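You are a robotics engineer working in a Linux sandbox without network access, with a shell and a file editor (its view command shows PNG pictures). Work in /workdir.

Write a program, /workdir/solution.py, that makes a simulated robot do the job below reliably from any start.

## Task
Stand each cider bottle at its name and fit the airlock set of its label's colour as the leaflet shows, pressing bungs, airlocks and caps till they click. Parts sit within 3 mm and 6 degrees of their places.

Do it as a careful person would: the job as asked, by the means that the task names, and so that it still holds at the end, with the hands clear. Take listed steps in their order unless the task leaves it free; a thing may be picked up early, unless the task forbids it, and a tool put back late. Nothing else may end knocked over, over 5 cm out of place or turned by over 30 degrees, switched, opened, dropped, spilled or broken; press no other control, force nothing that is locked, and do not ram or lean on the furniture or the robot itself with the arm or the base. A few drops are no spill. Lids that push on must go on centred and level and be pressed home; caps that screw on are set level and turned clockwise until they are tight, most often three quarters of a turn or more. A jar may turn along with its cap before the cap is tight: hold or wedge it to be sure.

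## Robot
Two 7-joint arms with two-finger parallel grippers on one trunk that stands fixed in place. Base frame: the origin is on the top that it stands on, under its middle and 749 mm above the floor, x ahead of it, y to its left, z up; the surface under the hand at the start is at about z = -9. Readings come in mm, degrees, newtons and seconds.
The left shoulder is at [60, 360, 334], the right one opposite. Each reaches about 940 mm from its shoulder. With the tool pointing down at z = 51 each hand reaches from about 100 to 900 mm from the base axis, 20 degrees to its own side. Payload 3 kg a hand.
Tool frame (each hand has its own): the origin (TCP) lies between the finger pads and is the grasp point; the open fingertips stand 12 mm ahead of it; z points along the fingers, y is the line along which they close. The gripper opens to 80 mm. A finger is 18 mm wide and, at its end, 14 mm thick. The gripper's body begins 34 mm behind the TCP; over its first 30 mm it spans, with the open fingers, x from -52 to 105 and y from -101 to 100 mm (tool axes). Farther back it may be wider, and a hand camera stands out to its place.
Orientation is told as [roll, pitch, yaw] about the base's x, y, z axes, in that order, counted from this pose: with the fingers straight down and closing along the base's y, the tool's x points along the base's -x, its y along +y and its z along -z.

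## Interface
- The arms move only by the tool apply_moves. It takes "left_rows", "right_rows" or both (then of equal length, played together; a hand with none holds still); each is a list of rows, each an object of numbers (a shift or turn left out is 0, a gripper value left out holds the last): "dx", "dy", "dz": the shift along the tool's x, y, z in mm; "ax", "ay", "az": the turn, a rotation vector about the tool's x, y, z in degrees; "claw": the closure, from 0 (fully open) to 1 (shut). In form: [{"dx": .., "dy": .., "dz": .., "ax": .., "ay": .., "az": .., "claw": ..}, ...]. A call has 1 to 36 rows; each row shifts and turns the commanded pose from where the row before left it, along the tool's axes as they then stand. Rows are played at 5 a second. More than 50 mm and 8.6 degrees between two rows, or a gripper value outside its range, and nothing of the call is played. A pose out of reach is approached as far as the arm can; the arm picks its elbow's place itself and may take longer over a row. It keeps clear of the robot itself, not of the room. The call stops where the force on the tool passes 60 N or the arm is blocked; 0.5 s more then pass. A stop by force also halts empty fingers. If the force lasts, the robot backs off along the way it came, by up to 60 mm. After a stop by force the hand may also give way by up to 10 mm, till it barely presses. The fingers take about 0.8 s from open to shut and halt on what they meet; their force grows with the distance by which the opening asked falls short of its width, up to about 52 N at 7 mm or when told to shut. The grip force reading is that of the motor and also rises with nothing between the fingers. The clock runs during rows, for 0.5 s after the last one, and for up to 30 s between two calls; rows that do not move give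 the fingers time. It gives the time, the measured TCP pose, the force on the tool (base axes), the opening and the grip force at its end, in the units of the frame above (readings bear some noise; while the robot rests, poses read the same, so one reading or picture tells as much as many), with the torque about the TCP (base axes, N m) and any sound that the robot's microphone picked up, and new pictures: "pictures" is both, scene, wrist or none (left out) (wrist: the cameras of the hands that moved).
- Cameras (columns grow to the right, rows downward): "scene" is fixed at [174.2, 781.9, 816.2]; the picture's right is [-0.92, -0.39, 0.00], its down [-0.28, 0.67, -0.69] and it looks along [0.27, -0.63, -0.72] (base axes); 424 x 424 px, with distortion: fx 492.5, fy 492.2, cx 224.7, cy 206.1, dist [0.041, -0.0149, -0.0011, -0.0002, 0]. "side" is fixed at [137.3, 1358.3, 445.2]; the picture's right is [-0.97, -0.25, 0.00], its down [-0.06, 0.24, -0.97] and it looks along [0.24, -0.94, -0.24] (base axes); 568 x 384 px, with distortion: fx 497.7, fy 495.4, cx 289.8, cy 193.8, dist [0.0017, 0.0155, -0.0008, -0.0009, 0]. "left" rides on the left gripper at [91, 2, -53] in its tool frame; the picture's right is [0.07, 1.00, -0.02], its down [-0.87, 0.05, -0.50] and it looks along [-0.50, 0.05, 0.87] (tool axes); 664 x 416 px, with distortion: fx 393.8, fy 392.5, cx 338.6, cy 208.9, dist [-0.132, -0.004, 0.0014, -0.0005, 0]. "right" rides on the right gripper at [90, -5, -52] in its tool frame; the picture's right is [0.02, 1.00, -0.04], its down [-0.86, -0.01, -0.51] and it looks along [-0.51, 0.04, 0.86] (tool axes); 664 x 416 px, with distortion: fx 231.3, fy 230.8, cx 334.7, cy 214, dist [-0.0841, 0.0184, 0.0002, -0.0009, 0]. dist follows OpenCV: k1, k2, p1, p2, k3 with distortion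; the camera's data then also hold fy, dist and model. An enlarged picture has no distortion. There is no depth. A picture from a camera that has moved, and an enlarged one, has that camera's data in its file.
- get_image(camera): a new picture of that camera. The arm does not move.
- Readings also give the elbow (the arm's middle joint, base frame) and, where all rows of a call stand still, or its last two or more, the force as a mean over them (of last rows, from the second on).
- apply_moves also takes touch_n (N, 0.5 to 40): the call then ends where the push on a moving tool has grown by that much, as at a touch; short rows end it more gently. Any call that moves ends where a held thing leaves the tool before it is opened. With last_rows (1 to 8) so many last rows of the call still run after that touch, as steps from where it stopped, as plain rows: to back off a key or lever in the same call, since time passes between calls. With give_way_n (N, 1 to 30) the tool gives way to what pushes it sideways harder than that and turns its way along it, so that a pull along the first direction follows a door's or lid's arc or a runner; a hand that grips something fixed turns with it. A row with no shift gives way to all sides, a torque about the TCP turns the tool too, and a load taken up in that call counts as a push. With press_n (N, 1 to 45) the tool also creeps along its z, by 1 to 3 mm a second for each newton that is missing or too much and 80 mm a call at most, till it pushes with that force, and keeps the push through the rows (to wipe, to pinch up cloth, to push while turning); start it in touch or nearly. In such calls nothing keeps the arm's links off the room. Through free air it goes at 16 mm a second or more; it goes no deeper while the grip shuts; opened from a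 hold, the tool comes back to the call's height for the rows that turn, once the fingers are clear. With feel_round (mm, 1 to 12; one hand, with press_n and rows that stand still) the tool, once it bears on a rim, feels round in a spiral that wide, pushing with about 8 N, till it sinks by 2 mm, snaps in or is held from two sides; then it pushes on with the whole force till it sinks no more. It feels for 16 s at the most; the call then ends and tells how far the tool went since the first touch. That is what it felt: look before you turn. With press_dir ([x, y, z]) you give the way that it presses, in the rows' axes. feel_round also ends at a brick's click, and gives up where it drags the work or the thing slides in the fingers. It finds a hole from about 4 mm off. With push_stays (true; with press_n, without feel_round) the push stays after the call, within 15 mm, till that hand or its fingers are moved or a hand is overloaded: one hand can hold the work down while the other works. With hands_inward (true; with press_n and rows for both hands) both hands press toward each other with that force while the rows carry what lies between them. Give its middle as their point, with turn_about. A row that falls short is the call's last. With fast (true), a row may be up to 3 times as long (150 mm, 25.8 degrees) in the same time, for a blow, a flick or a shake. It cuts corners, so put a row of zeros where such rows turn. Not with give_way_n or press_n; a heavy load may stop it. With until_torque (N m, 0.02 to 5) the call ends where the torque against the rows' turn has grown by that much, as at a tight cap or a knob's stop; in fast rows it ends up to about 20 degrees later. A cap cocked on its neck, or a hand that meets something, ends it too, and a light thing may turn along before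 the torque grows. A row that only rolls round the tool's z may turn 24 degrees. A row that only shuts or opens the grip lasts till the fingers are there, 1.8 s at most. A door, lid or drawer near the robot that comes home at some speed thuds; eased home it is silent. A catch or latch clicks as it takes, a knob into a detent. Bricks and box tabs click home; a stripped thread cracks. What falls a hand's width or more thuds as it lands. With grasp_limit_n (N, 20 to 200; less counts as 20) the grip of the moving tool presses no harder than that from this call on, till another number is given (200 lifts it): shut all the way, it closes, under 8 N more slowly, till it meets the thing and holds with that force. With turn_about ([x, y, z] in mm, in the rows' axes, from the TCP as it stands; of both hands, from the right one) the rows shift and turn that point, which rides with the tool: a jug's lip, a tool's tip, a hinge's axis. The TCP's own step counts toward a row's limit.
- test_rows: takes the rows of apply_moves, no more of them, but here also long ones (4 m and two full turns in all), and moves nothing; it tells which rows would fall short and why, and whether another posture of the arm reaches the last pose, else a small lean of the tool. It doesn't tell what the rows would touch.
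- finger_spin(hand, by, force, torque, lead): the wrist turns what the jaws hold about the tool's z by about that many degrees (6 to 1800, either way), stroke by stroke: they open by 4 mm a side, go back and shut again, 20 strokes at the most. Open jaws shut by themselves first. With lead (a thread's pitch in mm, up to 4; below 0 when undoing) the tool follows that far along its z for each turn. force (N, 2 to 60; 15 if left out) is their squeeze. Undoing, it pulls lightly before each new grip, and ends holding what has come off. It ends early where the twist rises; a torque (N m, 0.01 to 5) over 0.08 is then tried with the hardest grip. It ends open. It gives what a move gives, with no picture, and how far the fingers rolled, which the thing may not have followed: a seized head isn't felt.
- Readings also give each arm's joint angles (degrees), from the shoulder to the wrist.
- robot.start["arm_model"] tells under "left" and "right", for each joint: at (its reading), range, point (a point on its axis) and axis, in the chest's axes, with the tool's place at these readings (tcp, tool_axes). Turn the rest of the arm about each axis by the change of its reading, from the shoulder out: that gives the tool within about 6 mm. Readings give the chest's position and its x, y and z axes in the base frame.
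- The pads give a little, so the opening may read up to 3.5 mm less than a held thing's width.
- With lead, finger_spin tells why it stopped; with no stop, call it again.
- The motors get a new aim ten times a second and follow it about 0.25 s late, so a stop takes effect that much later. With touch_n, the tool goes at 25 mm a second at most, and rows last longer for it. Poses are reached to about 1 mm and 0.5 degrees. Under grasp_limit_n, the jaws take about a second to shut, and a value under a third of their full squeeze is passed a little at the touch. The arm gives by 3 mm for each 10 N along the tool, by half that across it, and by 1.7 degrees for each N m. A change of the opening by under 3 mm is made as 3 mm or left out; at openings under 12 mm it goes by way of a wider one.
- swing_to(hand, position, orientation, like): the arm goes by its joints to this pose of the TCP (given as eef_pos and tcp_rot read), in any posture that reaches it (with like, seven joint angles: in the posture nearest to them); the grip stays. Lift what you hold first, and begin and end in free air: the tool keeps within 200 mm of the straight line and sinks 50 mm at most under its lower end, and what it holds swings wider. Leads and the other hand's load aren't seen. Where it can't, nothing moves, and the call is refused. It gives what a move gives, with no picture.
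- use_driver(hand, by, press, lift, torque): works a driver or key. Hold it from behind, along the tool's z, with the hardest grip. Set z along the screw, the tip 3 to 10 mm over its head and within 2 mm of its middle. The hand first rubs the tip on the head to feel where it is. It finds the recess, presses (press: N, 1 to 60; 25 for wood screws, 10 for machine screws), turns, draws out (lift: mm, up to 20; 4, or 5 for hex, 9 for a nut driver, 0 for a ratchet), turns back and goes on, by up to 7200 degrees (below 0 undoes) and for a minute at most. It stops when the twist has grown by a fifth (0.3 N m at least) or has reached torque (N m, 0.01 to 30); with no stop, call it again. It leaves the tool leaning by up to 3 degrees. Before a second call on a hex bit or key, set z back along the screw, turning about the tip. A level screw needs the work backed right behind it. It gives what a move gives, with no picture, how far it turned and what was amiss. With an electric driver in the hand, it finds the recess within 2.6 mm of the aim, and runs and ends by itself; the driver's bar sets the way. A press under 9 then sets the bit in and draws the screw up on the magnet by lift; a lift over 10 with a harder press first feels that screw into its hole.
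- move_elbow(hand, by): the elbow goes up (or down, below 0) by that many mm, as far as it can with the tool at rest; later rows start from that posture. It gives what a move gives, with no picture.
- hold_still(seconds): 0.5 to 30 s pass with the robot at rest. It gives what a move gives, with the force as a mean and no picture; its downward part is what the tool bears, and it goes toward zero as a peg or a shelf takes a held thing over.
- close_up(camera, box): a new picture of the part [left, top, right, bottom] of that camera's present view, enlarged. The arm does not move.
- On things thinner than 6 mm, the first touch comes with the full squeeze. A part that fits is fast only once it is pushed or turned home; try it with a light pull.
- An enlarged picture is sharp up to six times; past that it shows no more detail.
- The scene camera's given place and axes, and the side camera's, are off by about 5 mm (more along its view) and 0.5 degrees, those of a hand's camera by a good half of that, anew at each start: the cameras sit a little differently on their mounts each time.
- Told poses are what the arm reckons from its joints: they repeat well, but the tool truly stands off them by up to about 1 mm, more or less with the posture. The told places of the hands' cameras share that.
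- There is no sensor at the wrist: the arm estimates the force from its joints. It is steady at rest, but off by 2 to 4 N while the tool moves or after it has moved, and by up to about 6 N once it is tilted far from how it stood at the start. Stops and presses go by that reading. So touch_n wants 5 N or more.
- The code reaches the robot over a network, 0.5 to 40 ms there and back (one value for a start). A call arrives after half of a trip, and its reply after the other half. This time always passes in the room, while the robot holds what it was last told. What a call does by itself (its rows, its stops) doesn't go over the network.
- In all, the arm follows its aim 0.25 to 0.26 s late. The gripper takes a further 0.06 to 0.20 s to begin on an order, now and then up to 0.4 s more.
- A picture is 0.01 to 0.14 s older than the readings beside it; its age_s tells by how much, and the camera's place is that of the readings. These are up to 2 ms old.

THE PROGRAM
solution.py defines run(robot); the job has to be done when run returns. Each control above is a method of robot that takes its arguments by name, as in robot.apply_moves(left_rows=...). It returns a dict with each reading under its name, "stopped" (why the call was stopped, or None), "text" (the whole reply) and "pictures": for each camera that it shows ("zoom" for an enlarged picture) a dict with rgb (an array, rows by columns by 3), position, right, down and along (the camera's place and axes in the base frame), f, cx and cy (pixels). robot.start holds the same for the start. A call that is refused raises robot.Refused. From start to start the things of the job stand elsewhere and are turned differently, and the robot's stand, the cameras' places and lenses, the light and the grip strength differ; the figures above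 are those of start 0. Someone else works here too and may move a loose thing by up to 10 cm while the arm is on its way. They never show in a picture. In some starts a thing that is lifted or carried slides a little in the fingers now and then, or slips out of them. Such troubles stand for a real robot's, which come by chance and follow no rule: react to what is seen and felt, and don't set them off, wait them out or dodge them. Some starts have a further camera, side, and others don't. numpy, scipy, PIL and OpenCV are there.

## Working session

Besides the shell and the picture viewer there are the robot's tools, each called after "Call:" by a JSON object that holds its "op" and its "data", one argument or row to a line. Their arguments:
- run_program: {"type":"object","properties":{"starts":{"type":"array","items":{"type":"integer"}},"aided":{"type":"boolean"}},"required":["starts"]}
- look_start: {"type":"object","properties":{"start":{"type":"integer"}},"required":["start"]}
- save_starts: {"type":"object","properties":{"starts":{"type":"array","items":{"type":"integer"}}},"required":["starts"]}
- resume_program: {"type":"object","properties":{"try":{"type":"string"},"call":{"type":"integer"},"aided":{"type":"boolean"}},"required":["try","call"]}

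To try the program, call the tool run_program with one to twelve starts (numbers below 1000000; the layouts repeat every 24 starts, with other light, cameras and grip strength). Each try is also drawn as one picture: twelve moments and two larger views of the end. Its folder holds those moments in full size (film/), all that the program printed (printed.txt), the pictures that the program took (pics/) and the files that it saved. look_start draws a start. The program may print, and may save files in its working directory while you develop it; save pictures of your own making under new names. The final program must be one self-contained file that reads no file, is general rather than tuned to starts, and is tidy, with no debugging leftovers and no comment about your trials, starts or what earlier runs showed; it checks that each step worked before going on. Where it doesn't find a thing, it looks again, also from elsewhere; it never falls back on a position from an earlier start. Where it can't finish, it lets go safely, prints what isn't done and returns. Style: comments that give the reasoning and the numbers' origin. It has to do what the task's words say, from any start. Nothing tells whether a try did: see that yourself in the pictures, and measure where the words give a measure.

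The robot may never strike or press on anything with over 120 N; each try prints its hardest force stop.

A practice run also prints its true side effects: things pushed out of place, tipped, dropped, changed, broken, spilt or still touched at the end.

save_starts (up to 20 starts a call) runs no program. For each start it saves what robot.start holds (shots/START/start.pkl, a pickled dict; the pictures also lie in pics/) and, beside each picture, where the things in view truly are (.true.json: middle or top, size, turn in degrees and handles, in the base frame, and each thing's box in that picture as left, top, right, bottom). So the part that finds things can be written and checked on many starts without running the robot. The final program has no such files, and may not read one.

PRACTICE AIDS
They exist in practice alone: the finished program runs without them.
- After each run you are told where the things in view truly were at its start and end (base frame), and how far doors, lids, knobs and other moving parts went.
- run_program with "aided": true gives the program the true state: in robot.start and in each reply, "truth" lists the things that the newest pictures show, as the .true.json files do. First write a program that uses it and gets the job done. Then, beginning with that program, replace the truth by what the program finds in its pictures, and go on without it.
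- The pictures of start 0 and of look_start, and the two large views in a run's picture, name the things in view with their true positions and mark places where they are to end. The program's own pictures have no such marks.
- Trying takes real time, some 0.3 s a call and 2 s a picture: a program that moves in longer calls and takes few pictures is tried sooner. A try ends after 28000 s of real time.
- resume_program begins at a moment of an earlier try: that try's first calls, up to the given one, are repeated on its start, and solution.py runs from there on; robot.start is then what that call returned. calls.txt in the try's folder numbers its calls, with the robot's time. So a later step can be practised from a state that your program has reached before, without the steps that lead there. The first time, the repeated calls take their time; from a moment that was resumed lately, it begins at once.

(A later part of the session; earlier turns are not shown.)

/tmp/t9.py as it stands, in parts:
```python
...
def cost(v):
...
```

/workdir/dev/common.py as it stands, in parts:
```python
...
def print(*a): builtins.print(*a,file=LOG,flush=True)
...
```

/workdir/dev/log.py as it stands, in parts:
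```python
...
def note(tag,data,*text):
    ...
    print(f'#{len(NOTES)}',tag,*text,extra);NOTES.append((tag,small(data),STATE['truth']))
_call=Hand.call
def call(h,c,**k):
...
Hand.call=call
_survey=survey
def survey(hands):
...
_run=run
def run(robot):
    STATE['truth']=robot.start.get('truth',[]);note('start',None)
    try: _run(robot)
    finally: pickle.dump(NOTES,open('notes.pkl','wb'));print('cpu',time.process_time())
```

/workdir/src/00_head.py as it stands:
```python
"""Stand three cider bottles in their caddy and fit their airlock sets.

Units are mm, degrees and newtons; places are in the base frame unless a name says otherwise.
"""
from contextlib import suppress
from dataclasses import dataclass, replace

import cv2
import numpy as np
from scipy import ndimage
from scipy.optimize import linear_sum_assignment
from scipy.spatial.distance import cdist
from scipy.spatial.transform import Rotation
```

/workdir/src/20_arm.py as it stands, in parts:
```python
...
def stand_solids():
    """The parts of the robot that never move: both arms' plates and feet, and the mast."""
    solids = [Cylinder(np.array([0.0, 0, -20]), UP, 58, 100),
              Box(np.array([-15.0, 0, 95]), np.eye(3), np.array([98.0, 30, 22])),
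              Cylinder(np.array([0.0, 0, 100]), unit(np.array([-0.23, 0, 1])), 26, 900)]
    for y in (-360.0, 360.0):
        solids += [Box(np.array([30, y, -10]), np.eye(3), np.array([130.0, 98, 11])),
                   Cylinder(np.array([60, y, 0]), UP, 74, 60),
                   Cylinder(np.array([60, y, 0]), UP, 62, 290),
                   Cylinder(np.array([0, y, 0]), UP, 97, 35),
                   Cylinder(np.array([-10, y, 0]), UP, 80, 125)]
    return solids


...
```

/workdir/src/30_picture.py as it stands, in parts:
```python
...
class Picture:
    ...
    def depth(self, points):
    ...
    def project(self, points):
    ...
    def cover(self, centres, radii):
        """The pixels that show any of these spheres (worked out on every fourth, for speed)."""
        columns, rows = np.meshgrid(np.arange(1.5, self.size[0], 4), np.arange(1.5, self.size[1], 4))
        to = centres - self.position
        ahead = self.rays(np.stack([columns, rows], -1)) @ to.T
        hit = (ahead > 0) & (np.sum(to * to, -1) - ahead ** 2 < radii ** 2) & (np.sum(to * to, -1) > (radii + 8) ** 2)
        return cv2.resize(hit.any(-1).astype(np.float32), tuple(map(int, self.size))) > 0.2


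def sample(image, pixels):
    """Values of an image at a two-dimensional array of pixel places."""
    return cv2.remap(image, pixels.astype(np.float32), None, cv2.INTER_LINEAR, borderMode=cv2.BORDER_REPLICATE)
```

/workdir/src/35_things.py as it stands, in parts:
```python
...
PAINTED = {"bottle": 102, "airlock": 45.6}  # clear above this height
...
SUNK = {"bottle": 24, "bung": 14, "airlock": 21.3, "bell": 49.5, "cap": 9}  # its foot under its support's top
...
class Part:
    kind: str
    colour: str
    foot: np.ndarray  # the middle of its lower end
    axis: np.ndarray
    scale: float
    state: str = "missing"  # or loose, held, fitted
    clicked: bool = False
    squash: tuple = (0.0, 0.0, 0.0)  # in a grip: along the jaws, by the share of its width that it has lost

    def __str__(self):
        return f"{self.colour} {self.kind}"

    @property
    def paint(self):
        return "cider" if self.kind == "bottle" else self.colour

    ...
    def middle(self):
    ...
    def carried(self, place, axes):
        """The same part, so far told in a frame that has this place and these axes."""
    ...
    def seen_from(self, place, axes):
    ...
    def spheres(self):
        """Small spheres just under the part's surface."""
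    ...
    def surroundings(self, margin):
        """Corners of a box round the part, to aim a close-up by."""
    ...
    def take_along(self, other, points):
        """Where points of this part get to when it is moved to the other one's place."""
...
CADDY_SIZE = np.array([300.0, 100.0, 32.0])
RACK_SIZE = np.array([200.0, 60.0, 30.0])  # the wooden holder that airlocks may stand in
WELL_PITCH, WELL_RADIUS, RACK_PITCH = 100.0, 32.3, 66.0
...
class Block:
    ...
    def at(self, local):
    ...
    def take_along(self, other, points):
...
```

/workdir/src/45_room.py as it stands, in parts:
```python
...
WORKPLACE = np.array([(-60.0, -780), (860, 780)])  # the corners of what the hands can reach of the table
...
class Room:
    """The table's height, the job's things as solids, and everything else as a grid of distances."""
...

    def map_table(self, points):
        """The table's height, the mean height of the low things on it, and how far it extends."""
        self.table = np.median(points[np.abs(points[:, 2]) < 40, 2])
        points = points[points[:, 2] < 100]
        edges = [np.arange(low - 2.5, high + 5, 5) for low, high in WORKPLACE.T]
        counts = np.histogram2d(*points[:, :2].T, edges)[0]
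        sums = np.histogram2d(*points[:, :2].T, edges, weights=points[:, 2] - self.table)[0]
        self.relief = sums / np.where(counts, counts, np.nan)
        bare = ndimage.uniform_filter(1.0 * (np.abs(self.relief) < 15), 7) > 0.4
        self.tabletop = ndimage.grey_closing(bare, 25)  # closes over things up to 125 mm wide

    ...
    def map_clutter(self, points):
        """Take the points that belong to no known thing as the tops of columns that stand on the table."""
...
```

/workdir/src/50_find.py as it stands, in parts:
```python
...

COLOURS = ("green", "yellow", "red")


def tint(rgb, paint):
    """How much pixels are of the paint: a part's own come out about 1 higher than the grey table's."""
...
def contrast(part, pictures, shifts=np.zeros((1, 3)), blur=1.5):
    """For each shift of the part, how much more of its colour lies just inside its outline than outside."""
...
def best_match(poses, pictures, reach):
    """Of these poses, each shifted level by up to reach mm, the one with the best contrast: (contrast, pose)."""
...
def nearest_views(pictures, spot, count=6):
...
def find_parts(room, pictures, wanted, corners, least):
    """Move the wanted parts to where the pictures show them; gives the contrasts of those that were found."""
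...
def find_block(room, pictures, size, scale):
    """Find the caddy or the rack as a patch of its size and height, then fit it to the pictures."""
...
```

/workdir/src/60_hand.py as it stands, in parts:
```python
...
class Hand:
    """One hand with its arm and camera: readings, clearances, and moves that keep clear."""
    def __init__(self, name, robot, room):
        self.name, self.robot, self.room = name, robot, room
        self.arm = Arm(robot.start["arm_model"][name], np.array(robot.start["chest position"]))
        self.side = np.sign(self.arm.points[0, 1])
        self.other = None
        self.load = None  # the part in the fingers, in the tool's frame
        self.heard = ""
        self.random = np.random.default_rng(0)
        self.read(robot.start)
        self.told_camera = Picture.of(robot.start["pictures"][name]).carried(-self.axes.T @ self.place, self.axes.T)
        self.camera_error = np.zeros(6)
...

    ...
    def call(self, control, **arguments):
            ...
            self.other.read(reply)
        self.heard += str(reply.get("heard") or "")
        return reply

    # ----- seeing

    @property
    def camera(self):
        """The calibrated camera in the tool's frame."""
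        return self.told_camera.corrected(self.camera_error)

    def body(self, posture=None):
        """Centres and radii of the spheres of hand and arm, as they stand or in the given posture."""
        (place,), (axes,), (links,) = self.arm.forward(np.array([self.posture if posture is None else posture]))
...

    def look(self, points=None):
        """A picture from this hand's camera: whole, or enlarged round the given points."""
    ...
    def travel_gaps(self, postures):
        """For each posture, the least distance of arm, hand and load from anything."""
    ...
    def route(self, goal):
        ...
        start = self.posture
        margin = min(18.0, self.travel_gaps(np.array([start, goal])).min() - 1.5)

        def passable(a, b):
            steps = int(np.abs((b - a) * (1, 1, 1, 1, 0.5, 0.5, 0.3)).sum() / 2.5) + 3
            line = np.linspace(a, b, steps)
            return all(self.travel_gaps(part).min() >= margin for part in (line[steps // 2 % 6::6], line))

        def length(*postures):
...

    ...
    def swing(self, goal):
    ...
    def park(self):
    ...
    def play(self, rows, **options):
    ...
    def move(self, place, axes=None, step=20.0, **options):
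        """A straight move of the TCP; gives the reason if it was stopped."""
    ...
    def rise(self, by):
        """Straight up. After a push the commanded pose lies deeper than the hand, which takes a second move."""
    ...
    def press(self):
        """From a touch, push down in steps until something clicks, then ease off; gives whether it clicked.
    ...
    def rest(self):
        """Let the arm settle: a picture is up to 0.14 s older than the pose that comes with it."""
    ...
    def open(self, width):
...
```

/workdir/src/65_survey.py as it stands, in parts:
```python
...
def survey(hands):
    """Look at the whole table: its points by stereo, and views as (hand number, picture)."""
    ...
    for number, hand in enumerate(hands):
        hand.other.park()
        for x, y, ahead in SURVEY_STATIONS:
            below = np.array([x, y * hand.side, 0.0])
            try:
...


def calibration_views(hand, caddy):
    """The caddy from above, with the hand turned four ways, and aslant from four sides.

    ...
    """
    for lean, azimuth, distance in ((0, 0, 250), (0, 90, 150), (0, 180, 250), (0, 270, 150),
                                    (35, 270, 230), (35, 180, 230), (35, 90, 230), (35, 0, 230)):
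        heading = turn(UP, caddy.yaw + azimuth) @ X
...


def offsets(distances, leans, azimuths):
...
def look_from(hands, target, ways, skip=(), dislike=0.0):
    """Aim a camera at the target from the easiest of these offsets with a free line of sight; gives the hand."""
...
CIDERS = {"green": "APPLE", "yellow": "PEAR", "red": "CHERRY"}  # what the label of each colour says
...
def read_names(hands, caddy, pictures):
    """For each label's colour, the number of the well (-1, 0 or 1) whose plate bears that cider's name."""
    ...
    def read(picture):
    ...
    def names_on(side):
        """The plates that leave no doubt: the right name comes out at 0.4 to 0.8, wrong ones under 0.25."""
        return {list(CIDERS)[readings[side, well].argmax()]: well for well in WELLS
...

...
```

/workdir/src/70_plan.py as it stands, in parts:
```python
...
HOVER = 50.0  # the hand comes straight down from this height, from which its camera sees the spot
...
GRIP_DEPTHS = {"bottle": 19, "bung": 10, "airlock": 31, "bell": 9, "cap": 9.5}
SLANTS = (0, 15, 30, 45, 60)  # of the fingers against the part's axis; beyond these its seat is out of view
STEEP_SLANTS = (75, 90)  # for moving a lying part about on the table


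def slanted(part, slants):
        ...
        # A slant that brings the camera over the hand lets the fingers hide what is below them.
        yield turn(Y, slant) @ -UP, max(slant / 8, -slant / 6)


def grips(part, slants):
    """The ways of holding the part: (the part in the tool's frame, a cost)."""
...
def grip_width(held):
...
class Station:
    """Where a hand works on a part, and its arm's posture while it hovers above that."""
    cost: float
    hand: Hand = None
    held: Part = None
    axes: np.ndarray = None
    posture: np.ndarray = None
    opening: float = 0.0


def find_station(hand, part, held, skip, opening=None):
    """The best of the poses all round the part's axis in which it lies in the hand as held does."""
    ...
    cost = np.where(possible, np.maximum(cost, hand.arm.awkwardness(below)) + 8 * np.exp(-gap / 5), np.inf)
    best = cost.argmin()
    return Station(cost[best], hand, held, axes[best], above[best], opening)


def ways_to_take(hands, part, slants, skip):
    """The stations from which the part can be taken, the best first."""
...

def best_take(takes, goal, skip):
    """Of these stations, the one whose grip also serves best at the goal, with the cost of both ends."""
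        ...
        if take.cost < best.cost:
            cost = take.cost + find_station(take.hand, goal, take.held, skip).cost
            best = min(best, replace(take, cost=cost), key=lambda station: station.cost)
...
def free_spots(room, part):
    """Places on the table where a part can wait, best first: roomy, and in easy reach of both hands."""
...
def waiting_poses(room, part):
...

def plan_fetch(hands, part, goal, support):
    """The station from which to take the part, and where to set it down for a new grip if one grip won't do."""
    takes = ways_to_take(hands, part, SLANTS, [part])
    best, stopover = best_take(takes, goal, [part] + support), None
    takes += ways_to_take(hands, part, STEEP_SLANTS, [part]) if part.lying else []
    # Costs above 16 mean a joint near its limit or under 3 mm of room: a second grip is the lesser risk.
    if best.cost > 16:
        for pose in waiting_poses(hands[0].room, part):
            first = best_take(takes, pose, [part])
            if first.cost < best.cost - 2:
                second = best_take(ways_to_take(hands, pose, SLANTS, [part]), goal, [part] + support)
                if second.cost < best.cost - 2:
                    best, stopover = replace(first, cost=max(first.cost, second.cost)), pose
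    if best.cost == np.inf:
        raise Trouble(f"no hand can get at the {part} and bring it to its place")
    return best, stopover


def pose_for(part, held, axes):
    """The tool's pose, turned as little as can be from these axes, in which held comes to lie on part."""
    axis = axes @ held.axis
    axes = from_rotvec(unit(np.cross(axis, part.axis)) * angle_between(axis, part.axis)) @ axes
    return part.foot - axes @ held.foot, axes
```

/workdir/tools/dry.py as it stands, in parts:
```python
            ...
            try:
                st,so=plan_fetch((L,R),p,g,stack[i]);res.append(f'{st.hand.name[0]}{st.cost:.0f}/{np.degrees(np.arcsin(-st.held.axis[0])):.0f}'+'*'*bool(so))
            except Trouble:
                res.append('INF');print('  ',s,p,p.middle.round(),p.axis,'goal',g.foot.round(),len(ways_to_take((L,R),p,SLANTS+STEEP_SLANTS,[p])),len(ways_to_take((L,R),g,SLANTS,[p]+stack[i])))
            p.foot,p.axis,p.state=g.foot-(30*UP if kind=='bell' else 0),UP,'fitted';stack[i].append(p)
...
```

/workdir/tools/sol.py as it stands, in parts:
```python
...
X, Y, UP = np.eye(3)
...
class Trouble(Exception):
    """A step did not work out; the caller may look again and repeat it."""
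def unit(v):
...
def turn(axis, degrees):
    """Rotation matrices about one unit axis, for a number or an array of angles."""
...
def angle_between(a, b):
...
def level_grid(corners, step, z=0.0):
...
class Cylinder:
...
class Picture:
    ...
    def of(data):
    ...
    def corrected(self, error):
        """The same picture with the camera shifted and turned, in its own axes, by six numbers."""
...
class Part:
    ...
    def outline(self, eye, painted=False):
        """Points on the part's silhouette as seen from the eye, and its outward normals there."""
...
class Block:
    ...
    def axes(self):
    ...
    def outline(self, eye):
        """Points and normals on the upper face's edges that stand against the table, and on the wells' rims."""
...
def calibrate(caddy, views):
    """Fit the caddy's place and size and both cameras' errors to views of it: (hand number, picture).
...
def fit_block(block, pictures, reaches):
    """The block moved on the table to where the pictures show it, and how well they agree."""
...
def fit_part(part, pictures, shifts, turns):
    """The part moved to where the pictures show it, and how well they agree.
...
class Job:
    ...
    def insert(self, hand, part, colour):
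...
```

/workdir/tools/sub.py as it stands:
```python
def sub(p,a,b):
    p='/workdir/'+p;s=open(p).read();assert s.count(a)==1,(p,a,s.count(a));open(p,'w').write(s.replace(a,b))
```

```bash
cd /workdir && cp -r src /tmp/src_v1 && cat > /tmp/e.py <<'EOF'
import sys;sys.path.insert(0,'tools')
from sub import sub
sub('src/20_arm.py','''    """The parts of the robot that never move: both arms' plates and feet, and the mast."""''',
'''    """The parts of the robot that never move: the mast, and both arms' plates and feet.

    The feet are given the 25 to 35 mm more that the robot's own guard keeps the hands from them.
    """''')
sub('src/20_arm.py','''                   Cylinder(np.array([60, y, 0]), UP, 74, 60),
                   Cylinder(np.array([60, y, 0]), UP, 62, 290),
                   Cylinder(np.array([0, y, 0]), UP, 97, 35),
                   Cylinder(np.array([-10, y, 0]), UP, 80, 125)]''','''                   Cylinder(np.array([60, y, 0]), UP, 97, 290),
                   Cylinder(np.array([-10, y, 0]), UP, 105, 150)]''')
sub('src/30_picture.py','''        return cv2.resize(hit.any(-1).astype(np.float32), tuple(map(int, self.size))) > 0.2
''','''        return cv2.resize(hit.any(-1).astype(np.float32), tuple(map(int, self.size))) > 0.2

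    def without(self, parts):
        """The same picture with these parts masked, so that their edges are not taken for another thing's."""
        hidden = self.hidden.astype(np.uint8)
        for part in parts:
            points, normals = part.outline(self.position)
            pixels = self.project(points + 1.5 * normals).clip(-5000, 5000)
            if self.depth(part.middle) > 0:
                cv2.fillConvexPoly(hidden, cv2.convexHull(pixels.astype(np.int32)), 1)
        return replace(self, hidden=hidden > 0)
''')
sub('src/60_hand.py','''        self.heard = ""
        self.random''','''        self.heard = ""
        self.letdowns = []  # tool poses from which something did not work
        self.random''')
sub('src/60_hand.py','''        margin = min(18.0, self.travel_gaps(np.array([start, goal])).min() - 1.5)

        def passable(a, b):
            steps = int(np.abs((b - a) * (1, 1, 1, 1, 0.5, 0.5, 0.3)).sum() / 2.5) + 3
            line = np.linspace(a, b, steps)
            return all(self.travel_gaps(part).min() >= margin for part in (line[steps // 2 % 6::6], line))
''','''        ends = np.array([start, goal])
        end_gaps = self.travel_gaps(ends)
        if end_gaps[1] < -5:
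            raise Trouble("there is no room where the arm is to go")

        def passable(a, b):
            steps = int(np.abs((b - a) * (1, 1, 1, 1, 0.5, 0.5, 0.3)).sum() / 2.5) + 3
            line = np.linspace(a, b, steps)
            # 18 mm of room all the way, or, near an end that has less, that and more with every degree.
            margins = np.minimum(18, (end_gaps - 2.5 + 0.15 * cdist(line, ends)).min(1))
            return all((self.travel_gaps(line[some]) >= margins[some]).all()
                       for some in (slice(steps // 2 % 6, None, 6), slice(None)))
''')
sub('src/60_hand.py','''    # ----- seeing
''','''    @property
    def has_lost_load(self):
        return self.load is not None and self.opening < 0.55 * grip_width(self.load)  # a bung squashes by a fifth

    # ----- seeing
''')
sub('src/70_plan.py','''    held: Part = None
    axes: np.ndarray = None''','''    held: Part = None
    place: np.ndarray = None
    axes: np.ndarray = None''')
sub('src/70_plan.py','''    best = cost.argmin()
    return Station(cost[best], hand, held, axes[best], above[best], opening)''','''    for place, tried in hand.letdowns:  # the axes differ by 0.6 when they are 25 degrees apart
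        cost += 6 * (np.linalg.norm(places - place, axis=1) < 25) * (np.linalg.norm(axes - tried, axis=(1, 2)) < 0.6)
    best = cost.argmin()
    return Station(cost[best], hand, held, places[best], axes[best], above[best], opening)''')
sub('src/65_survey.py','the right name comes out at 0.4 to 0.8, wrong ones under 0.25','the right name comes out at 0.4 to 0.9, wrong ones under 0.3')
sub('src/00_head.py','from scipy.optimize import linear_sum_assignment\n','')
EOF
python3 /tmp/e.py; grep -h "apply" runs/018_start*/log.txt | awk '{for(i=1;i<=NF;i++) if($i=="w") print $(i+1)}' | sort -n | uniq -c | awk '{printf "%s:%s ",$2,$1}'
```

```text
0.0:67 18.6:1 18.8:1 19.0:3 19.2:1 20.3:2 20.4:2 20.5:13 20.6:11 20.7:2 20.9:2 21.1:1 21.2:6 21.3:1 21.5:4 23.0:1 23.2:1 23.4:1 24.6:5 24.7:1 24.8:1 25.0:8 25.1:5 25.2:5 25.3:1 25.6:1 25.7:1 26.1:2 26.4:20 29.3:4 30.1:4 30.2:20 30.6:4 30.7:10 30.8:8 30.9:5 31.0:2 31.1:5 31.3:4 31.6:5 31.9:3 32.2:3 32.3:2 32.5:7 32.6:12 32.8:6 33.1:2 33.3:2 33.6:3 33.9:3 36.3:10 36.4:4 36.5:19 36.7:5 36.8:6 36.9:4 37.0:1 37.1:8 37.2:5 37.7:5 37.8:5 37.9:3 38.0:12 38.1:3 38.2:3 38.3:2 38.6:13 40.6:3 40.7:6 41.1:5 41.2:6 41.3:5 41.5:5 41.8:7 41.9:2 42.0:9 42.1:8 42.3:13 42.7:5 42.8:2 42.9:7 43.2:3 43.5:5 48.3:2 48.4:5 48.6:13 48.9:5 49.1:9 49.3:3 49.9:7 79.9:2 80.0:4 
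```

```bash
cd /workdir && cat > /tmp/e.py <<'EOF'
import sys;sys.path.insert(0,'tools')
from sub import sub
sub('src/60_hand.py','self.opening < 0.55 * grip_width(self.load)  # a bung squashes by a fifth','self.opening < grip_width(self.load) / 2  # a bung squashes by a third')
sub('src/35_things.py','''    clicked: bool = False
''','''    home: bool = False  # it has clicked, or has been seen at its seat
    setbacks: int = 0
''')
sub('src/70_plan.py','yield turn(Y, slant) @ -UP, max(slant / 8, -slant / 6)','yield turn(Y, slant) @ -UP, min(max(slant / 8, -slant / 6), 10)')
sub('src/70_plan.py','''    hand: Hand = None
    held: Part = None
''','''    hand: Hand = None
    part: Part = None
    held: Part = None
''')
sub('src/70_plan.py','Station(cost[best], hand, held,','Station(cost[best], hand, part, held,')
s=open('src/70_plan.py').read()
a=s.index('def ways_to_take');b=s.index('def best_take')
s=s[:a]+'''def ways_to_take(hands, part, skip, steep=False):
    """The stations from which the part can be taken, the best first."""
    stations = []
    for held, cost in grips(part, SLANTS + STEEP_SLANTS if steep and part.lying else SLANTS):
        for hand in hands:
            station = find_station(hand, part, held, [part] + skip)
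            stations.append(replace(station, cost=station.cost + cost))
    return sorted((station for station in stations if station.cost < np.inf), key=lambda station: station.cost)


'''+s[b:]
s=s.replace("find_station(take.hand, goal, take.held, skip).cost","find_station(take.hand, goal, take.held, [take.part] + skip).cost")
a=s.index('def plan_fetch');b=s.index('def pose_for')
s=s[:a]+'''def plan_fetch(hands, part, goal, support):
    """The next station on the part's way to the goal, and where to set down what is taken there (None: at the goal).

    Where one grip won't do, the part is first moved to a free spot, or else a neighbour that hems it in.
    """
    room = hands[0].room
    best, stopover = best_take(ways_to_take(hands, part, []), goal, support), None
    if best.cost < AWKWARD:
        return best, stopover
    takes = ways_to_take(hands, part, [], steep=True)
    for pose in waiting_poses(room, part):
        first = best_take(takes, pose, [])
        if first.cost < best.cost - 2:
            second = best_take(ways_to_take(hands, pose, [part]), goal, [part] + support)
            if second.cost < best.cost - 2:
                best, stopover = replace(first, cost=max(first.cost, second.cost)), pose
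    for other in room.parts:
        if best.cost > AWKWARD and other.state == "loose" and 0 < np.linalg.norm(other.middle - part.middle) < 200:
            freed = ways_to_take(hands, part, [other], steep=True)
            if freed and (not takes or freed[0].cost < takes[0].cost - 3):
                moves = ways_to_take(hands, other, [], steep=True)
                for pose in waiting_poses(room, other):
                    first = best_take(moves, pose, [])
                    if first.cost < best.cost - 2 and np.linalg.norm(pose.middle - part.middle) > 160:
                        best, stopover = first, pose
    if best.cost == np.inf:
        raise Trouble(f"no hand can get at the {part} and bring it to its place")
    return best, stopover


'''+s[b:]
s=s.replace('''STEEP_SLANTS = (75, 90)  # for moving a lying part about on the table
''','''STEEP_SLANTS = (75, 90)  # for moving a lying part about on the table
AWKWARD = 16.0  # costs above this mean a joint near its limit, or under 3 mm of room
''')
open('src/70_plan.py','w').write(s)
EOF
python3 /tmp/e.py
cat > src/80_job.py <<'EOF'

# ---------------------------------------------------------------------------------------------
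# The job
# ---------------------------------------------------------------------------------------------

STEPS = ("bottle", "bung", "airlock", "bell", "cap")  # in the leaflet's order
GRIP_FORCES = {"bottle": 200, "bung": 25, "airlock": 30, "bell": 20, "cap": 20}  # rubber and thin plastic give
PUSH_OPENINGS = {"bung": 0, "airlock": 16, "cap": 0}  # what clicks; the tips have to straddle the open cup
PATIENCE = 10  # setbacks with one part before it is given up


class Job:
    def __init__(self, robot):
        self.room = Room()
        self.hands = left, right = Hand("left", robot, self.room), Hand("right", robot, self.room)
        left.other, right.other = right, left
        self.setbacks = (Trouble, robot.Refused)
        self.wells = {}
        self.stacks = {colour: [] for colour in COLOURS}
        self.station = None  # the last one that a hand was sent to
        self.misses = 0  # of the seat, with the present grip

    @property
    def held(self):
        return next((part for part in self.room.parts if part.state == "held"), None)

    # ----- knowing where things are

    def look_round(self):
        """Map the table, calibrate both cameras on the caddy, find the parts and read the names."""
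        room = self.room
        room.parts, room.caddy, room.rack = [], None, None
        for hand in self.hands:
            hand.rise(420 - hand.place[2])  # above what has not been seen yet
            hand.open(0)
            hand.camera_error = np.zeros(6)
        points, views = survey(self.hands)
        room.map_table(points)
        room.caddy, _ = find_block(room, [picture for _, picture in views], CADDY_SIZE, 0.97)
        room.map_clutter(points)
        near = [(number, picture) for number in (1, 0) for picture in calibration_views(self.hands[number], room.caddy)]
        far = [view for view in views if nearest_views([view[1]], room.caddy.top)]
        room.caddy, errors, agreement = calibrate(room.caddy, near + far)
        note("calibrated", (room.caddy, errors, near), room.caddy, errors, round(agreement, 2), len(near))
        if agreement < 0.4:
            raise Trouble("the caddy cannot be made out")
        room.table = room.caddy.at(-CADDY_SIZE * UP)[2]
        for hand, error in zip(self.hands, errors):
            hand.camera_error = error
        views, near = ([picture.corrected(errors[number]) for number, picture in some] for some in (views, near))
        room.rack, agreement = find_block(room, views, RACK_SIZE, room.caddy.scale)
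        note("rack", None, room.rack, round(agreement, 2))
        found = {}
        for kinds in (("bottle",), PUSH_OPENINGS, ("bell",)):  # large ones first, so that none is taken for a small one
            wanted = [Part(kind, "white" if kind == "bell" else colour, room.caddy.top, UP, room.caddy.scale)
                      for kind in kinds for colour in COLOURS]
            room.parts += wanted
            found |= find_parts(room, views, wanted, WORKPLACE, 0.15)
        note("found", room.parts, [round(float(found.get(part, 0)), 2) for part in room.parts])
        room.map_clutter(points)
        for part in room.parts:
            if found.get(part, 0) < 0.45:  # most come out at 0.6 or more: look at the others from nearer
                with suppress(*self.setbacks):
                    self.search(part)
        self.wells = read_names(self.hands, room.caddy, near)

    def search(self, part):
        """Look for a part: from three sides round where it was last seen, then all over the table."""
        part.state = "missing"
        last = np.append(part.middle[:2], self.room.table)
        elsewhere = level_grid([(130, -520), (650, 520)], 260, self.room.table).reshape(-1, 3)
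        elsewhere = sorted(elsewhere, key=lambda spot: np.linalg.norm(spot - last))
        pictures = []
        for number, spot in enumerate(3 * [last] + elsewhere):
            ways = offsets((330, 420), (22, 36), 180 + 120 * number + np.arange(-60, 61, 30))
            with suppress(Trouble):
                pictures.append(look_from(self.hands, spot, ways).look(spot + np.outer((-160, 160), X + Y)))
                corners = spot[:2] + [[-200], [200]]
                found = find_parts(self.room, pictures[-3:], [part], corners, LEAST_CONTRAST[part.kind])
                note("search", (pictures[-1], part), str(part), list(found.values()), part.middle, part.axis)
                if found:
                    return
        raise Trouble(f"the {part} is nowhere to be seen")

    def sight(self, hand, part):
        """Measure a resting part from close by; gives whether it is there."""
        picture = hand.look(part.surroundings(12)).without(hand.loads)
        pose = best_match([part], [picture], 9)[1] if part.state == "loose" else part
        pose, agreement = fit_part(pose, [picture], np.diag([3, 3, 0.4]), 5 * UP[None])
        score = contrast(pose, [picture])[0]
        note("measure", (picture, part, pose), str(part), pose.middle - part.middle, round(score, 2), round(agreement, 2))
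        # The bare table gives up to 0.15 in both. A clear part over another has no contrast to speak of.
        there = agreement > 0.35 and (score > 0.25 or (part.state == "fitted" and part.kind in PAINTED))
        if there:
            part.foot, part.axis = pose.foot, pose.axis
        return there

    def inspect(self, part, colour):
        """Look at a fitted part from other sides; if it is not there, it has to be found and fitted anew."""
        for azimuth in (90, -90):
            ways = offsets((170, 240), (20, 35), self.room.caddy.yaw + azimuth + np.arange(-60, 61, 30))
            if self.sight(look_from(self.hands, part.top, ways, self.stacks[colour]), part):
                return
        for lost in self.stacks[colour][STEPS.index(part.kind):]:
            lost.state, lost.home = "missing", False
            self.stacks[colour].remove(lost)
        raise Trouble(f"the {part} is not at its seat")

    def sight_caddy(self, hand):
        """Follow the caddy if it has been nudged. One view is less exact than the calibration, hence the 1.5 mm."""
        fitted = [part for stack in self.stacks.values() for part in stack]
        picture = hand.look().without(hand.loads + fitted)
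        caddy, agreement = fit_block(self.room.caddy, [picture], (5, 3, 2))
        note("caddy", (picture, caddy), caddy.top - self.room.caddy.top, round(agreement, 2))
        if agreement > 0.6 and np.linalg.norm(caddy.top - self.room.caddy.top) > 1.5:
            self.move_caddy(caddy)

    def search_caddy(self):
        """Look from both sides for where the caddy stands now, up to 10 cm from where it was."""
        old, pictures = self.room.caddy, []
        for azimuth in (90, -90):
            ways = offsets((420, 480), (10, 25), old.yaw + azimuth + np.arange(-60, 61, 30))
            pictures.append(look_from(self.hands, old.top, ways, self.room.things).look())
        caddy, agreement = fit_block(old, pictures, (10, 6, 4, 3))
        note("search caddy", (pictures[0], caddy), caddy.top - old.top, round(agreement, 2))
        if agreement < 0.4:
            shifts = level_grid([(-100, -100), (100, 100)], 20).reshape(-1, 3)
            caddy, agreement = max((fit_block(replace(old, top=old.top + shift), pictures, (18, 12, 8, 5, 3))
                                    for shift in shifts), key=lambda fit: fit[1])
        if agreement > 0.4:
            self.move_caddy(caddy)

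    def move_caddy(self, caddy):
        for part in self.room.parts:
            if part.state == "fitted":
                part.foot = self.room.caddy.take_along(caddy, part.foot)
        self.room.caddy = caddy

    def sight_load(self, hand):
        """Measure how the part lies in the fingers; it may have slid down or swung about the jaws' line."""
        squash = Y * max(1 - (hand.opening + 0.7) / grip_width(hand.load), 0) * (hand.load.kind != "bottle")
        expected = replace(hand.load, squash=squash).carried(hand.place, hand.axes)
        picture = hand.look(expected.surroundings(12))

        def fit(slide, swing):
            rotation = turn(hand.axes[:, 1], swing)
            start = expected.carried(hand.place - rotation @ hand.place - slide * UP, rotation)
            return fit_part(start, [picture], np.diag([1.5, 0.6, 2]) @ hand.axes.T, 3 * hand.axes[None, :, 1])

        pose, agreement = fit(0, 0.0)
        if agreement < 0.6:
            pose, agreement = max((fit(slide, swing) for slide in (0, 6, 12) for swing in np.arange(-24.0, 25, 8)),
                                  key=lambda match: match[1])
        note("load", (picture, expected, pose, hand.place, hand.axes, hand.opening), str(pose), (pose.middle - expected.middle) @ hand.axes, round(angle_between(pose.axis, expected.axis), 1), round(agreement, 2))
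        if agreement > 0.5:
            hand.load = pose.seen_from(hand.place, hand.axes)

    def support(self, colour):
        """The part that takes the next one; None while that is the caddy."""
        return next((part for part in self.stacks[colour][::-1] if part.kind != "bell"), None)

    def seat(self, part, colour):
        """The part as it is to end up."""
        below = self.support(colour)
        mouth = below.top if below else self.room.caddy.at(self.wells[colour] * WELL_PITCH * X)
        return replace(part, foot=mouth - SUNK[part.kind] * part.scale * UP, axis=UP)

    def release_pose(self, part, colour):
        """Where the hand lets the part go: at its seat, but the fingers cannot follow a bell into the cup."""
        seat = self.seat(part, colour)
        if part.kind == "bell":
            seat.foot = seat.foot + UP * ((SUNK["bell"] + GRIP_DEPTHS["bell"]) * part.scale - part.length + 2)
        return seat

    # ----- handling

    def hover(self, station):
        if station.cost == np.inf:
            raise Trouble("the hand has no room there")
        self.station, hand = station, station.hand
        hand.other.park()
        if not hand.load:
            hand.open(station.opening)
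        hand.swing(station.posture)
        hand.rest()
        return hand

    def take(self, station):
        hand, part = self.hover(station), station.part
        if not self.sight(hand, part):
            part.state = "missing"
            raise Trouble(f"the {part} is not where it was")
        place, axes = pose_for(part, station.held, station.axes)
        hand.move(place + HOVER * UP, axes)
        hand.move(place, axes, step=8, touch_n=12)
        if np.linalg.norm(hand.place - place) > 3:
            part.state = "missing"
            raise Trouble(f"the hand met something on its way down to the {part}")
        hand.play([{"claw": 1}], grasp_limit_n=GRIP_FORCES[part.kind])
        load = part.seen_from(hand.place, hand.axes)
        hand.load = replace(load, foot=load.foot * (1, 0, 1), axis=unit(load.axis * (1, 0, 1)))  # centred by the jaws
        part.state, self.misses = "held", 0
        hand.rise(HOVER)

    def carry(self, pose, skip):
        """Hover with the load over this pose. If it has slid, the hand needs another station."""
        hand = self.station.hand
        for _ in range(3):
            self.hover(find_station(hand, pose, hand.load, skip))
            self.sight_load(hand)
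            if np.linalg.norm(hand.load.foot - self.station.held.foot) < 6:
                break
        return hand

    def let_go(self, hand, pose, state):
        part, opening = self.held, grip_width(hand.load) + 11
        part.foot, part.axis, part.state, hand.load = pose.foot, pose.axis, state, None
        hand.open(opening)
        hand.rise(HOVER)

    def set_down(self, pose):
        hand = self.carry(pose, [])
        place, axes = pose_for(pose, hand.load, self.station.axes)
        hand.move(place + 15 * UP, axes, step=10)
        hand.move(place - 3 * UP, axes, step=2, touch_n=6)
        self.let_go(hand, pose, "loose")

    def put_aside(self):
        """Set down what is held at a free spot: as it would rest, or failing that as it hangs."""
        hand, part = self.station.hand, self.held
        hanging, = hand.loads
        lowest = min(hanging.spheres()[0], key=lambda point: point[2]) - 2 * UP
        poses = [(pose, 0) for pose in waiting_poses(self.room, part)]
        poses += [(hanging.carried(spot - lowest, np.eye(3)), AWKWARD) for spot in free_spots(self.room, part)]
        if not poses:
            raise Trouble(f"there is no free spot for the {part}")
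        self.set_down(min(poses, key=lambda pair: find_station(hand, pair[0], hand.load, []).cost + pair[1])[0])

    def fetch(self, part, colour):
        for _ in range(4):
            station, stopover = plan_fetch(self.hands, part, self.release_pose(part, colour), self.stacks[colour])
            note("plan", None, str(station.part), station.hand.name, round(station.cost, 1), round(np.degrees(np.arcsin(-station.held.axis[0]))), stopover and stopover.middle)
            self.take(station)
            if not stopover:
                return
            self.set_down(stopover)
        raise Trouble(f"no grip on the {part} suits its seat")

    def insert(self, part, colour):
        self.misses += 1
        hand, support = self.carry(self.release_pose(part, colour), self.stacks[colour]), self.support(colour)
        if not support:
            self.sight_caddy(hand)  # the bottle may hide it; the touch below tells in any case
        elif not self.sight(hand, support):
            raise Trouble(f"the {support} is not seen where it was")
        place, axes = pose_for(self.release_pose(part, colour), hand.load, self.station.axes)
        hand.heard = ""
        hand.move(place + (min(SUNK[part.kind], 24) + 6) * UP, axes, step=8, touch_n=12)
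        touched = hand.move(place - 7 * UP * (part.kind != "bell"), axes, step=3, touch_n=8)
        note("touch", None, hand.place - place)
        # In its seat a part is stopped up to 3 mm short of home; on a rim, 8 mm or more.
        if hand.place[2] > place[2] + 5:
            hand.play([{}] * 5, press_n=10, feel_round=4, press_dir=(-UP @ hand.axes).tolist())
            note("FELT", None, hand.place - place)
        part.home = "snap" in hand.heard and part.kind in PUSH_OPENINGS
        if not part.home and (hand.place[2] > place[2] + 5 or not (touched or part.kind == "bell")):
            raise Trouble(f"the {part} did not find its seat")
        if part.kind in ("bung", "airlock"):  # the fingers would slide off a cap's narrow rim
            part.home = hand.press()
        seat = self.seat(part, colour)
        self.stacks[colour].append(part)
        self.let_go(hand, seat, "fitted")
        if part.kind not in PUSH_OPENINGS:
            hand.rest()
            part.home = self.sight(hand, part)
        note("done", None, str(part), "home" if part.home else "-")

    def press_home(self, part, colour):
        """Press on the part's top with the fingertips until it clicks."""
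        stations = [(find_station(hand, part, held, self.stacks[colour], PUSH_OPENINGS[part.kind]), cost)
                    for held, cost in pushes(part) for hand in self.hands]
        station, _ = min(stations, key=lambda pair: pair[0].cost + pair[1] + (pair[0].hand is not self.station.hand))
        hand = self.hover(station)
        if not self.sight(hand, part):
            self.inspect(part, colour)
            self.hover(station)
        place, axes = pose_for(part, station.held, station.axes)
        hand.heard = ""
        hand.move(place + 14 * UP, axes, step=10, touch_n=12)
        hand.move(place - 5 * UP, axes, step=3, touch_n=8)
        note("top touch", None, hand.place - place)
        part.home = hand.press()
        hand.rise(HOVER)
        if not part.home:
            raise Trouble(f"the {part} did not click")

    # ----- the course of the work

    def due(self):
        """The parts of the earliest step that is still open, each with the colour of its bottle."""
        tasks = []
        # The middle one first: the outer ones can still be reached from the caddy's ends.
        for colour in sorted(COLOURS, key=lambda colour: abs(self.wells[colour])):
            stack = self.stacks[colour]
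            parts = [part for part in stack if not part.home] or [
                part for part in self.room.parts
                if STEPS.index(part.kind) == len(stack) and part.colour in (colour, "white") and part.state != "fitted"]
            tasks += [(part, colour) for part in parts if part.setbacks < PATIENCE]
        step = min((part.kind for part, _ in tasks), key=STEPS.index, default=None)
        return [(part, colour) for part, colour in tasks if part.kind == step]

    def choose(self, tasks):
        """What has been begun, else the first that is easy: taking that one away may make room for the others."""
        for part, colour in tasks:
            if part.state != "loose":
                return part, colour
        for part, colour in tasks:
            takes = ways_to_take(self.hands, part, [])
            if best_take(takes, self.release_pose(part, colour), self.stacks[colour]).cost < 0.8 * AWKWARD:
                return part, colour
        return min(tasks, key=lambda task: task[0].setbacks)

    def advance(self, part, colour):
        """Bring the part home, from whatever state it and the hands are in."""
        if self.held and (self.held is not part or self.misses >= 2):
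            self.put_aside()
            self.search_caddy()
            if self.support(colour):
                self.inspect(self.support(colour), colour)
        for lost in self.room.parts:  # a part whose place is not known could be knocked over
            if lost.state == "missing" and (lost is part or not lost.setbacks):
                lost.setbacks += 2
                self.search(lost)
                lost.setbacks -= 2
        if part.state == "loose":
            self.fetch(part, colour)
        if part.state == "held":
            self.insert(part, colour)
        if not part.home and part.kind in PUSH_OPENINGS:
            self.press_home(part, colour)
        elif not part.home:
            self.inspect(part, colour)
            part.home = True

    def back_off(self):
        """After a setback: note a lost load, get the hand into free air, and shun the station that failed."""
        if self.station:
            hand = self.station.hand
            hand.letdowns.append((self.station.place, self.station.axes))
            with suppress(*self.setbacks):
                hand.rest()
            if np.linalg.norm(hand.place - self.station.place) < HOVER:
                with suppress(*self.setbacks):
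                    hand.rise(self.station.place[2] + HOVER - hand.place[2])

    def work(self):
        for _ in range(3):
            try:
                self.look_round()
                break
            except self.setbacks as setback:
                print(f"Looking round: {setback}.")
        while self.wells and (tasks := self.due()):
            part, colour = self.choose(tasks)
            try:
                self.advance(part, colour)
            except self.setbacks as setback:
                print(f"Setback with the {part}: {setback}.")
                part.setbacks += 1
                self.back_off()

    def stand_clear(self):
        """Let go of what is held, take both hands away and tell what is left undone."""
        for _ in range(3):
            if self.held:
                self.back_off()
                with suppress(*self.setbacks):
                    self.put_aside()
        for hand in 2 * self.hands:
            with suppress(*self.setbacks):
                hand.park()
        for colour, stack in self.stacks.items():
            undone = STEPS[sum(part.home for part in stack):]
            print(f"{CIDERS[colour].title()}: " + (f"not done: {', '.join(undone)}." if undone else "done."))


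def run(robot):
    job = Job(robot)
    try:
        job.work()
    finally:
        job.stand_clear()
EOF
cat > /tmp/e.py <<'EOF'
import sys;sys.path.insert(0,'tools')
from sub import sub
sub('src/60_hand.py','''        self.heard += str(reply.get("heard") or "")
        return reply

    @property
    def has_lost_load(self):
        return self.load is not None and self.opening < grip_width(self.load) / 2  # a bung squashes by a third
''','''        self.heard += str(reply.get("heard") or "")
        if self.load and self.opening < grip_width(self.load) / 2:  # a bung squashes by up to a third
            part = self.room.held
            part.foot, part.state, self.load = self.loads[0].foot, "missing", None
            raise Trouble(f"the {part} is not in the fingers")
        return reply

    @property
    def loads(self):
        """The part in the fingers, if any, in the base frame."""
        return [self.load.carried(self.place, self.axes)] if self.load else []
''')
sub('src/45_room.py','''    def map_table(self''','''    @property
    def held(self):
        return next((part for part in self.parts if part.state == "held"), None)

    def map_table(self''')
sub('src/80_job.py','''    @property
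    def held(self):
        return next((part for part in self.room.parts if part.state == "held"), None)

''','')
s=open('src/80_job.py').read().replace('self.held','self.room.held');open('src/80_job.py','w').write(s)
sub('src/65_survey.py','''    """
    for lean, azimuth, distance in''','''    """
    hand.other.park()
    for lean, azimuth, distance in''')
sub('src/50_find.py','''COLOURS = ("green", "yellow", "red")
''','''COLOURS = ("green", "yellow", "red")
# Opaque parts come out at 0.7 to 1, clear ones at 0.4 or more; many other things are white like a bell.
LEAST_CONTRAST = {"bottle": 0.35, "bung": 0.5, "airlock": 0.3, "bell": 0.6, "cap": 0.5}
''')
sub('tools/dry.py','ways_to_take((L,R),p,SLANTS+STEEP_SLANTS,[p])','ways_to_take((L,R),p,[],True)')
sub('tools/dry.py','ways_to_take((L,R),g,SLANTS,[p]+stack[i])','ways_to_take((L,R),g,[p]+stack[i])')
sub('tools/dry.py',"+'*'*bool(so))","+'*'*bool(so)+'N'*(st.part is not p))")
s=open('dev/log.py').read()
a=s.index('_call=Hand.call');b=s.index('_survey=survey')
s=s[:a]+'''class Spy:
    def __init__(s,robot): s._r=robot;s.start=robot.start;s.Refused=robot.Refused
    def __getattr__(s,c):
        def f(**k):
            try: r=getattr(s._r,c)(**k);STATE['n']+=1
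            except s.Refused as e:
                print('  REFUSED',STATE['n'],c,str(e)[:60],np.round(k.get('position',0)));raise
            if 'truth' in r: STATE['truth']=r['truth']
            if c=='apply_moves' or r.get('stopped') or r.get('heard'):
                h=k.get('hand') or ('left' if 'left_rows' in k else 'right')
                st=(r.get('stopped') or '').replace('; the commanded pose is now the measured one','').replace('the force on the tool changed by as much as was asked','TOUCH').split('; the commanded')[0]
                print('   ',STATE['n'],c[:5],h[0],r['t'],np.array(r[h+'_eef_pos']),'F',np.array(r[h+'_force']),'w',r[h+'_width'],st,r.get('heard',''),r['text'][:400] if 'feel_round' in k else '')
            return r
        return f
'''+s[b:]
s=s.replace('try: _run(robot)','try: _run(Spy(robot))')
open('dev/log.py','w').write(s)
EOF
python3 /tmp/e.py
cat > tools/sm.sh <<'EOF'
#!/bin/bash
# one line per part, plus anything unusual
for r in "$@"; do r=$(basename $r); printf "== $r "; tools/lg.sh $r | awk -v V=$V '
/ calibrated /{match($0,/scale=[0-9.]+/);printf "%s ",substr($0,RSTART+6,5)}
/^ ?\[.*\]\] 0/{printf "cal %s ",$(NF-1)}
/^#[0-9]+ rack /{printf "rack %s ",$NF}
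/^#[0-9]+ found /{m=9;for(i=3;i<=NF;i++){v=$i;gsub(/[][,]/,"",v);if(v+0<m)m=v+0};printf "minfound %s\n",m}
/^#[0-9]+ plan /{if(V||$6>12||$8!="None")printf "%s-%s %s%s/%s%s ",substr($3,1,1),$4,substr($5,1,1),$6,$7,($8=="None"?"":"*")}
/^#[0-9]+ touch /{if(V)printf "dz%s ",$5}
/^#[0-9]+ done /{if(V)printf "%s; ",$5}
/^#[0-9]+ load /{x=$5;z=$7;gsub(/[][]/,"",x);gsub(/[][]/,"",z);if(x*x+z*z>9||$8>5||$9<0.6)printf "\n  %s\n",substr($0,1,130)}
/REFUSED/{n++;next}
/^cpu/{cpu=$2}
/Setback|Looking|not done|FELT|search|blocked|thud|left the|leaves|passed|crack|slid/{printf "\n  %s\n",substr($0,1,170)}
/: done/{d++}
END{printf "\n  done %d refused %d cpu %d\n",d,n,cpu}' | grep -v '^$'; done
EOF
python3 tools/build.py dev/common.py dev/log.py && (python3 tools/dry.py 0 1 2 3 5 6 7 8 9 10 11 12 > /tmp/d1.txt & python3 tools/dry.py 13 14 15 16 17 18 19 20 21 22 23 > /tmp/d2.txt; wait; cat /tmp/d1.txt /tmp/d2.txt)
```

```text
0 6s r5/30 l5/15 l4/15 r1/-0 r2/-0 r0/-0 r8/45 l9/60 l10/75* r1/-0 r2/-0 r1/-0 r1/-0 l4/15 l3/15
1 4s r3/15 r5/30 l7/30 r1/-0 r3/15 r1/-0 l10/60 r10/60 l8/60 r0/-0 l6/30 l3/15 l5/15 r5/15 l3/15
   2 red cap [  91. -228.    5.] [0. 0. 1.] goal [ 99. 141. 213.] 0 15
2 7s r5/30 r7/45 r1/-0 r5/15 r1/-0 r7/-0 l10/60 r16/75* l10/75* r3/15 r0/-0 r1/-0 l6/15 l3/15 INF
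3 4s l3/-0 l6/30 r3/15 r1/-0 l6/30 l1/-0 r7/45 r8/45 l7/45 r3/-0 r2/15 l2/-0 l3/15 l4/15 l1/-0
5 5s r7/45 l9/45 r3/15 r1/-0 l10/30 r1/-0 r0/-0 r11/45 l12/-90* r1/-0 r5/30 r1/-0 r4/15 l8/-30 l12/-45
6 6s l6/30 r7/45 l9/45 l7/30 l3/-0 l10/-45 l9/60 l3/-0 r10/60* r1/-0 r1/-0 l10/-45 l6/15 l3/-0 l11/-45
7 4s l2/-0 l4/15 r10/60 l1/-0 r1/-0 l5/30 r11/75* l10/60 r8/45 r2/-0 r4/15 r1/-0 l1/-0 l11/-45 l3/15
8 4s r5/30 l6/30 l3/15 r1/-0 r4/15 r1/-0 l7/45 l9/60 r8/45 l4/15 r2/15 r2/-0 r3/-0 l5/15 l3/15
9 4s r1/-0 r4/15 l4/15 l1/-0 r3/-0 r1/-0 l10/60 r7/45 l1/-0 r3/15 r4/30 l1/-0 l3/15 l3/-0 l12/-45
10 5s r5/30 r3/15 l4/15 r5/30 r3/15 r1/-0 r0/-0 l10/60 r0/-0 l5/15 r3/15 r2/-0 r3/-0 l11/-45 r2/-0
11 5s r3/15 r3/15 l4/15 l5/15 r3/15 l2/-0 r9/60 r11/-90* l8/60 r1/-0 r4/15 l2/-0 l4/15 r5/15 l10/-45
12 5s l1/-0 r7/30 r3/-0 l10/-45 r17/-60 r4/15 r4/15 r11/-90* r10/45 l2/-0 l1/-0 l2/-0 r5/15 l4/15 r7/-0
13 7s r2/-0 r9/45 l5/30 l6/15 r3/15 l1/-0 l7/45*N r9/60 l1/-0 r1/-0 r3/15 l1/-0 l4/15 l8/-30 l1/-0
14 4s l1/-0 r8/45 r3/15 r1/-0 l1/-0 l2/-0 l8/45 r7/45 l8/45 l4/30 r1/-0 r2/15 l3/15 l1/-0 l1/-0
15 5s r1/-0 r3/15 l7/45 r3/-0 r3/15 r2/15 l10/-90* l7/45 l11/60 r1/-0 r1/-0 l8/30 l5/15 l2/-0 r6/15
16 4s l5/15 r5/15 l2/-0 r1/-0 r2/-0 r2/-0 r7/45 r7/45 l9/60 r2/-0 l6/30 l3/15 l9/-30 l8/-30 l2/-0
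17 4s r1/-0 r4/15 l5/30 r1/-0 r4/-0 l4/15 r8/45 r2/-0 r4/15 r2/-0 l12/-60 r2/-0 l5/15 l4/15 l4/15
18 5s r6/30 l3/-0 l1/-0 r9/-30 r13/-45 l1/-0 r11/60 r10/75* r7/45 l1/-0 r8/30 l0/-0 r6/15 r7/-30 r6/15
   19 green cap [ 117. -242.    0.] [0. 0. 1.] goal [198.  26. 210.] 0 18
19 5s r1/-0 r6/30 l7/45 l14/-60 r3/-0 r3/-0 r1/-0 l7/45 l8/45 l4/15 l3/-0 l6/30 l4/15 INF r3/15
20 5s l3/15 l1/-0 r3/15 r3/15 r1/-0 r2/-0 l1/-0*N l11/-90* l8/60 r1/-0 l3/-0 r1/-0 l5/-0 l1/-0 l2/-0
21 4s r2/-0 l1/-0 r4/15 l4/15 l1/-0 l1/-0 l11/90* r8/45 r9/45 r4/-0 r1/-0 l3/15 l3/15 r10/-30 l2/-0
22 5s r0/-0 r5/30 r3/15 l4/15 r1/-0 l14/-45 r16/90* r7/45 l7/45 r1/-0 r3/-0 l2/-0 l4/15 r4/15 l2/-0
   23 green airlock [ 278. -403.    7.] [-0.85 -0.53  0.  ] goal [334. 231. 133.] 0 18
23 6s r2/-0 l5/30 r10/60 r1/-0 l5/15 r1/-0 r13/90* INF r9/60 r2/-0 r0/-0 r3/15 l4/15 l4/15 l3/15
```

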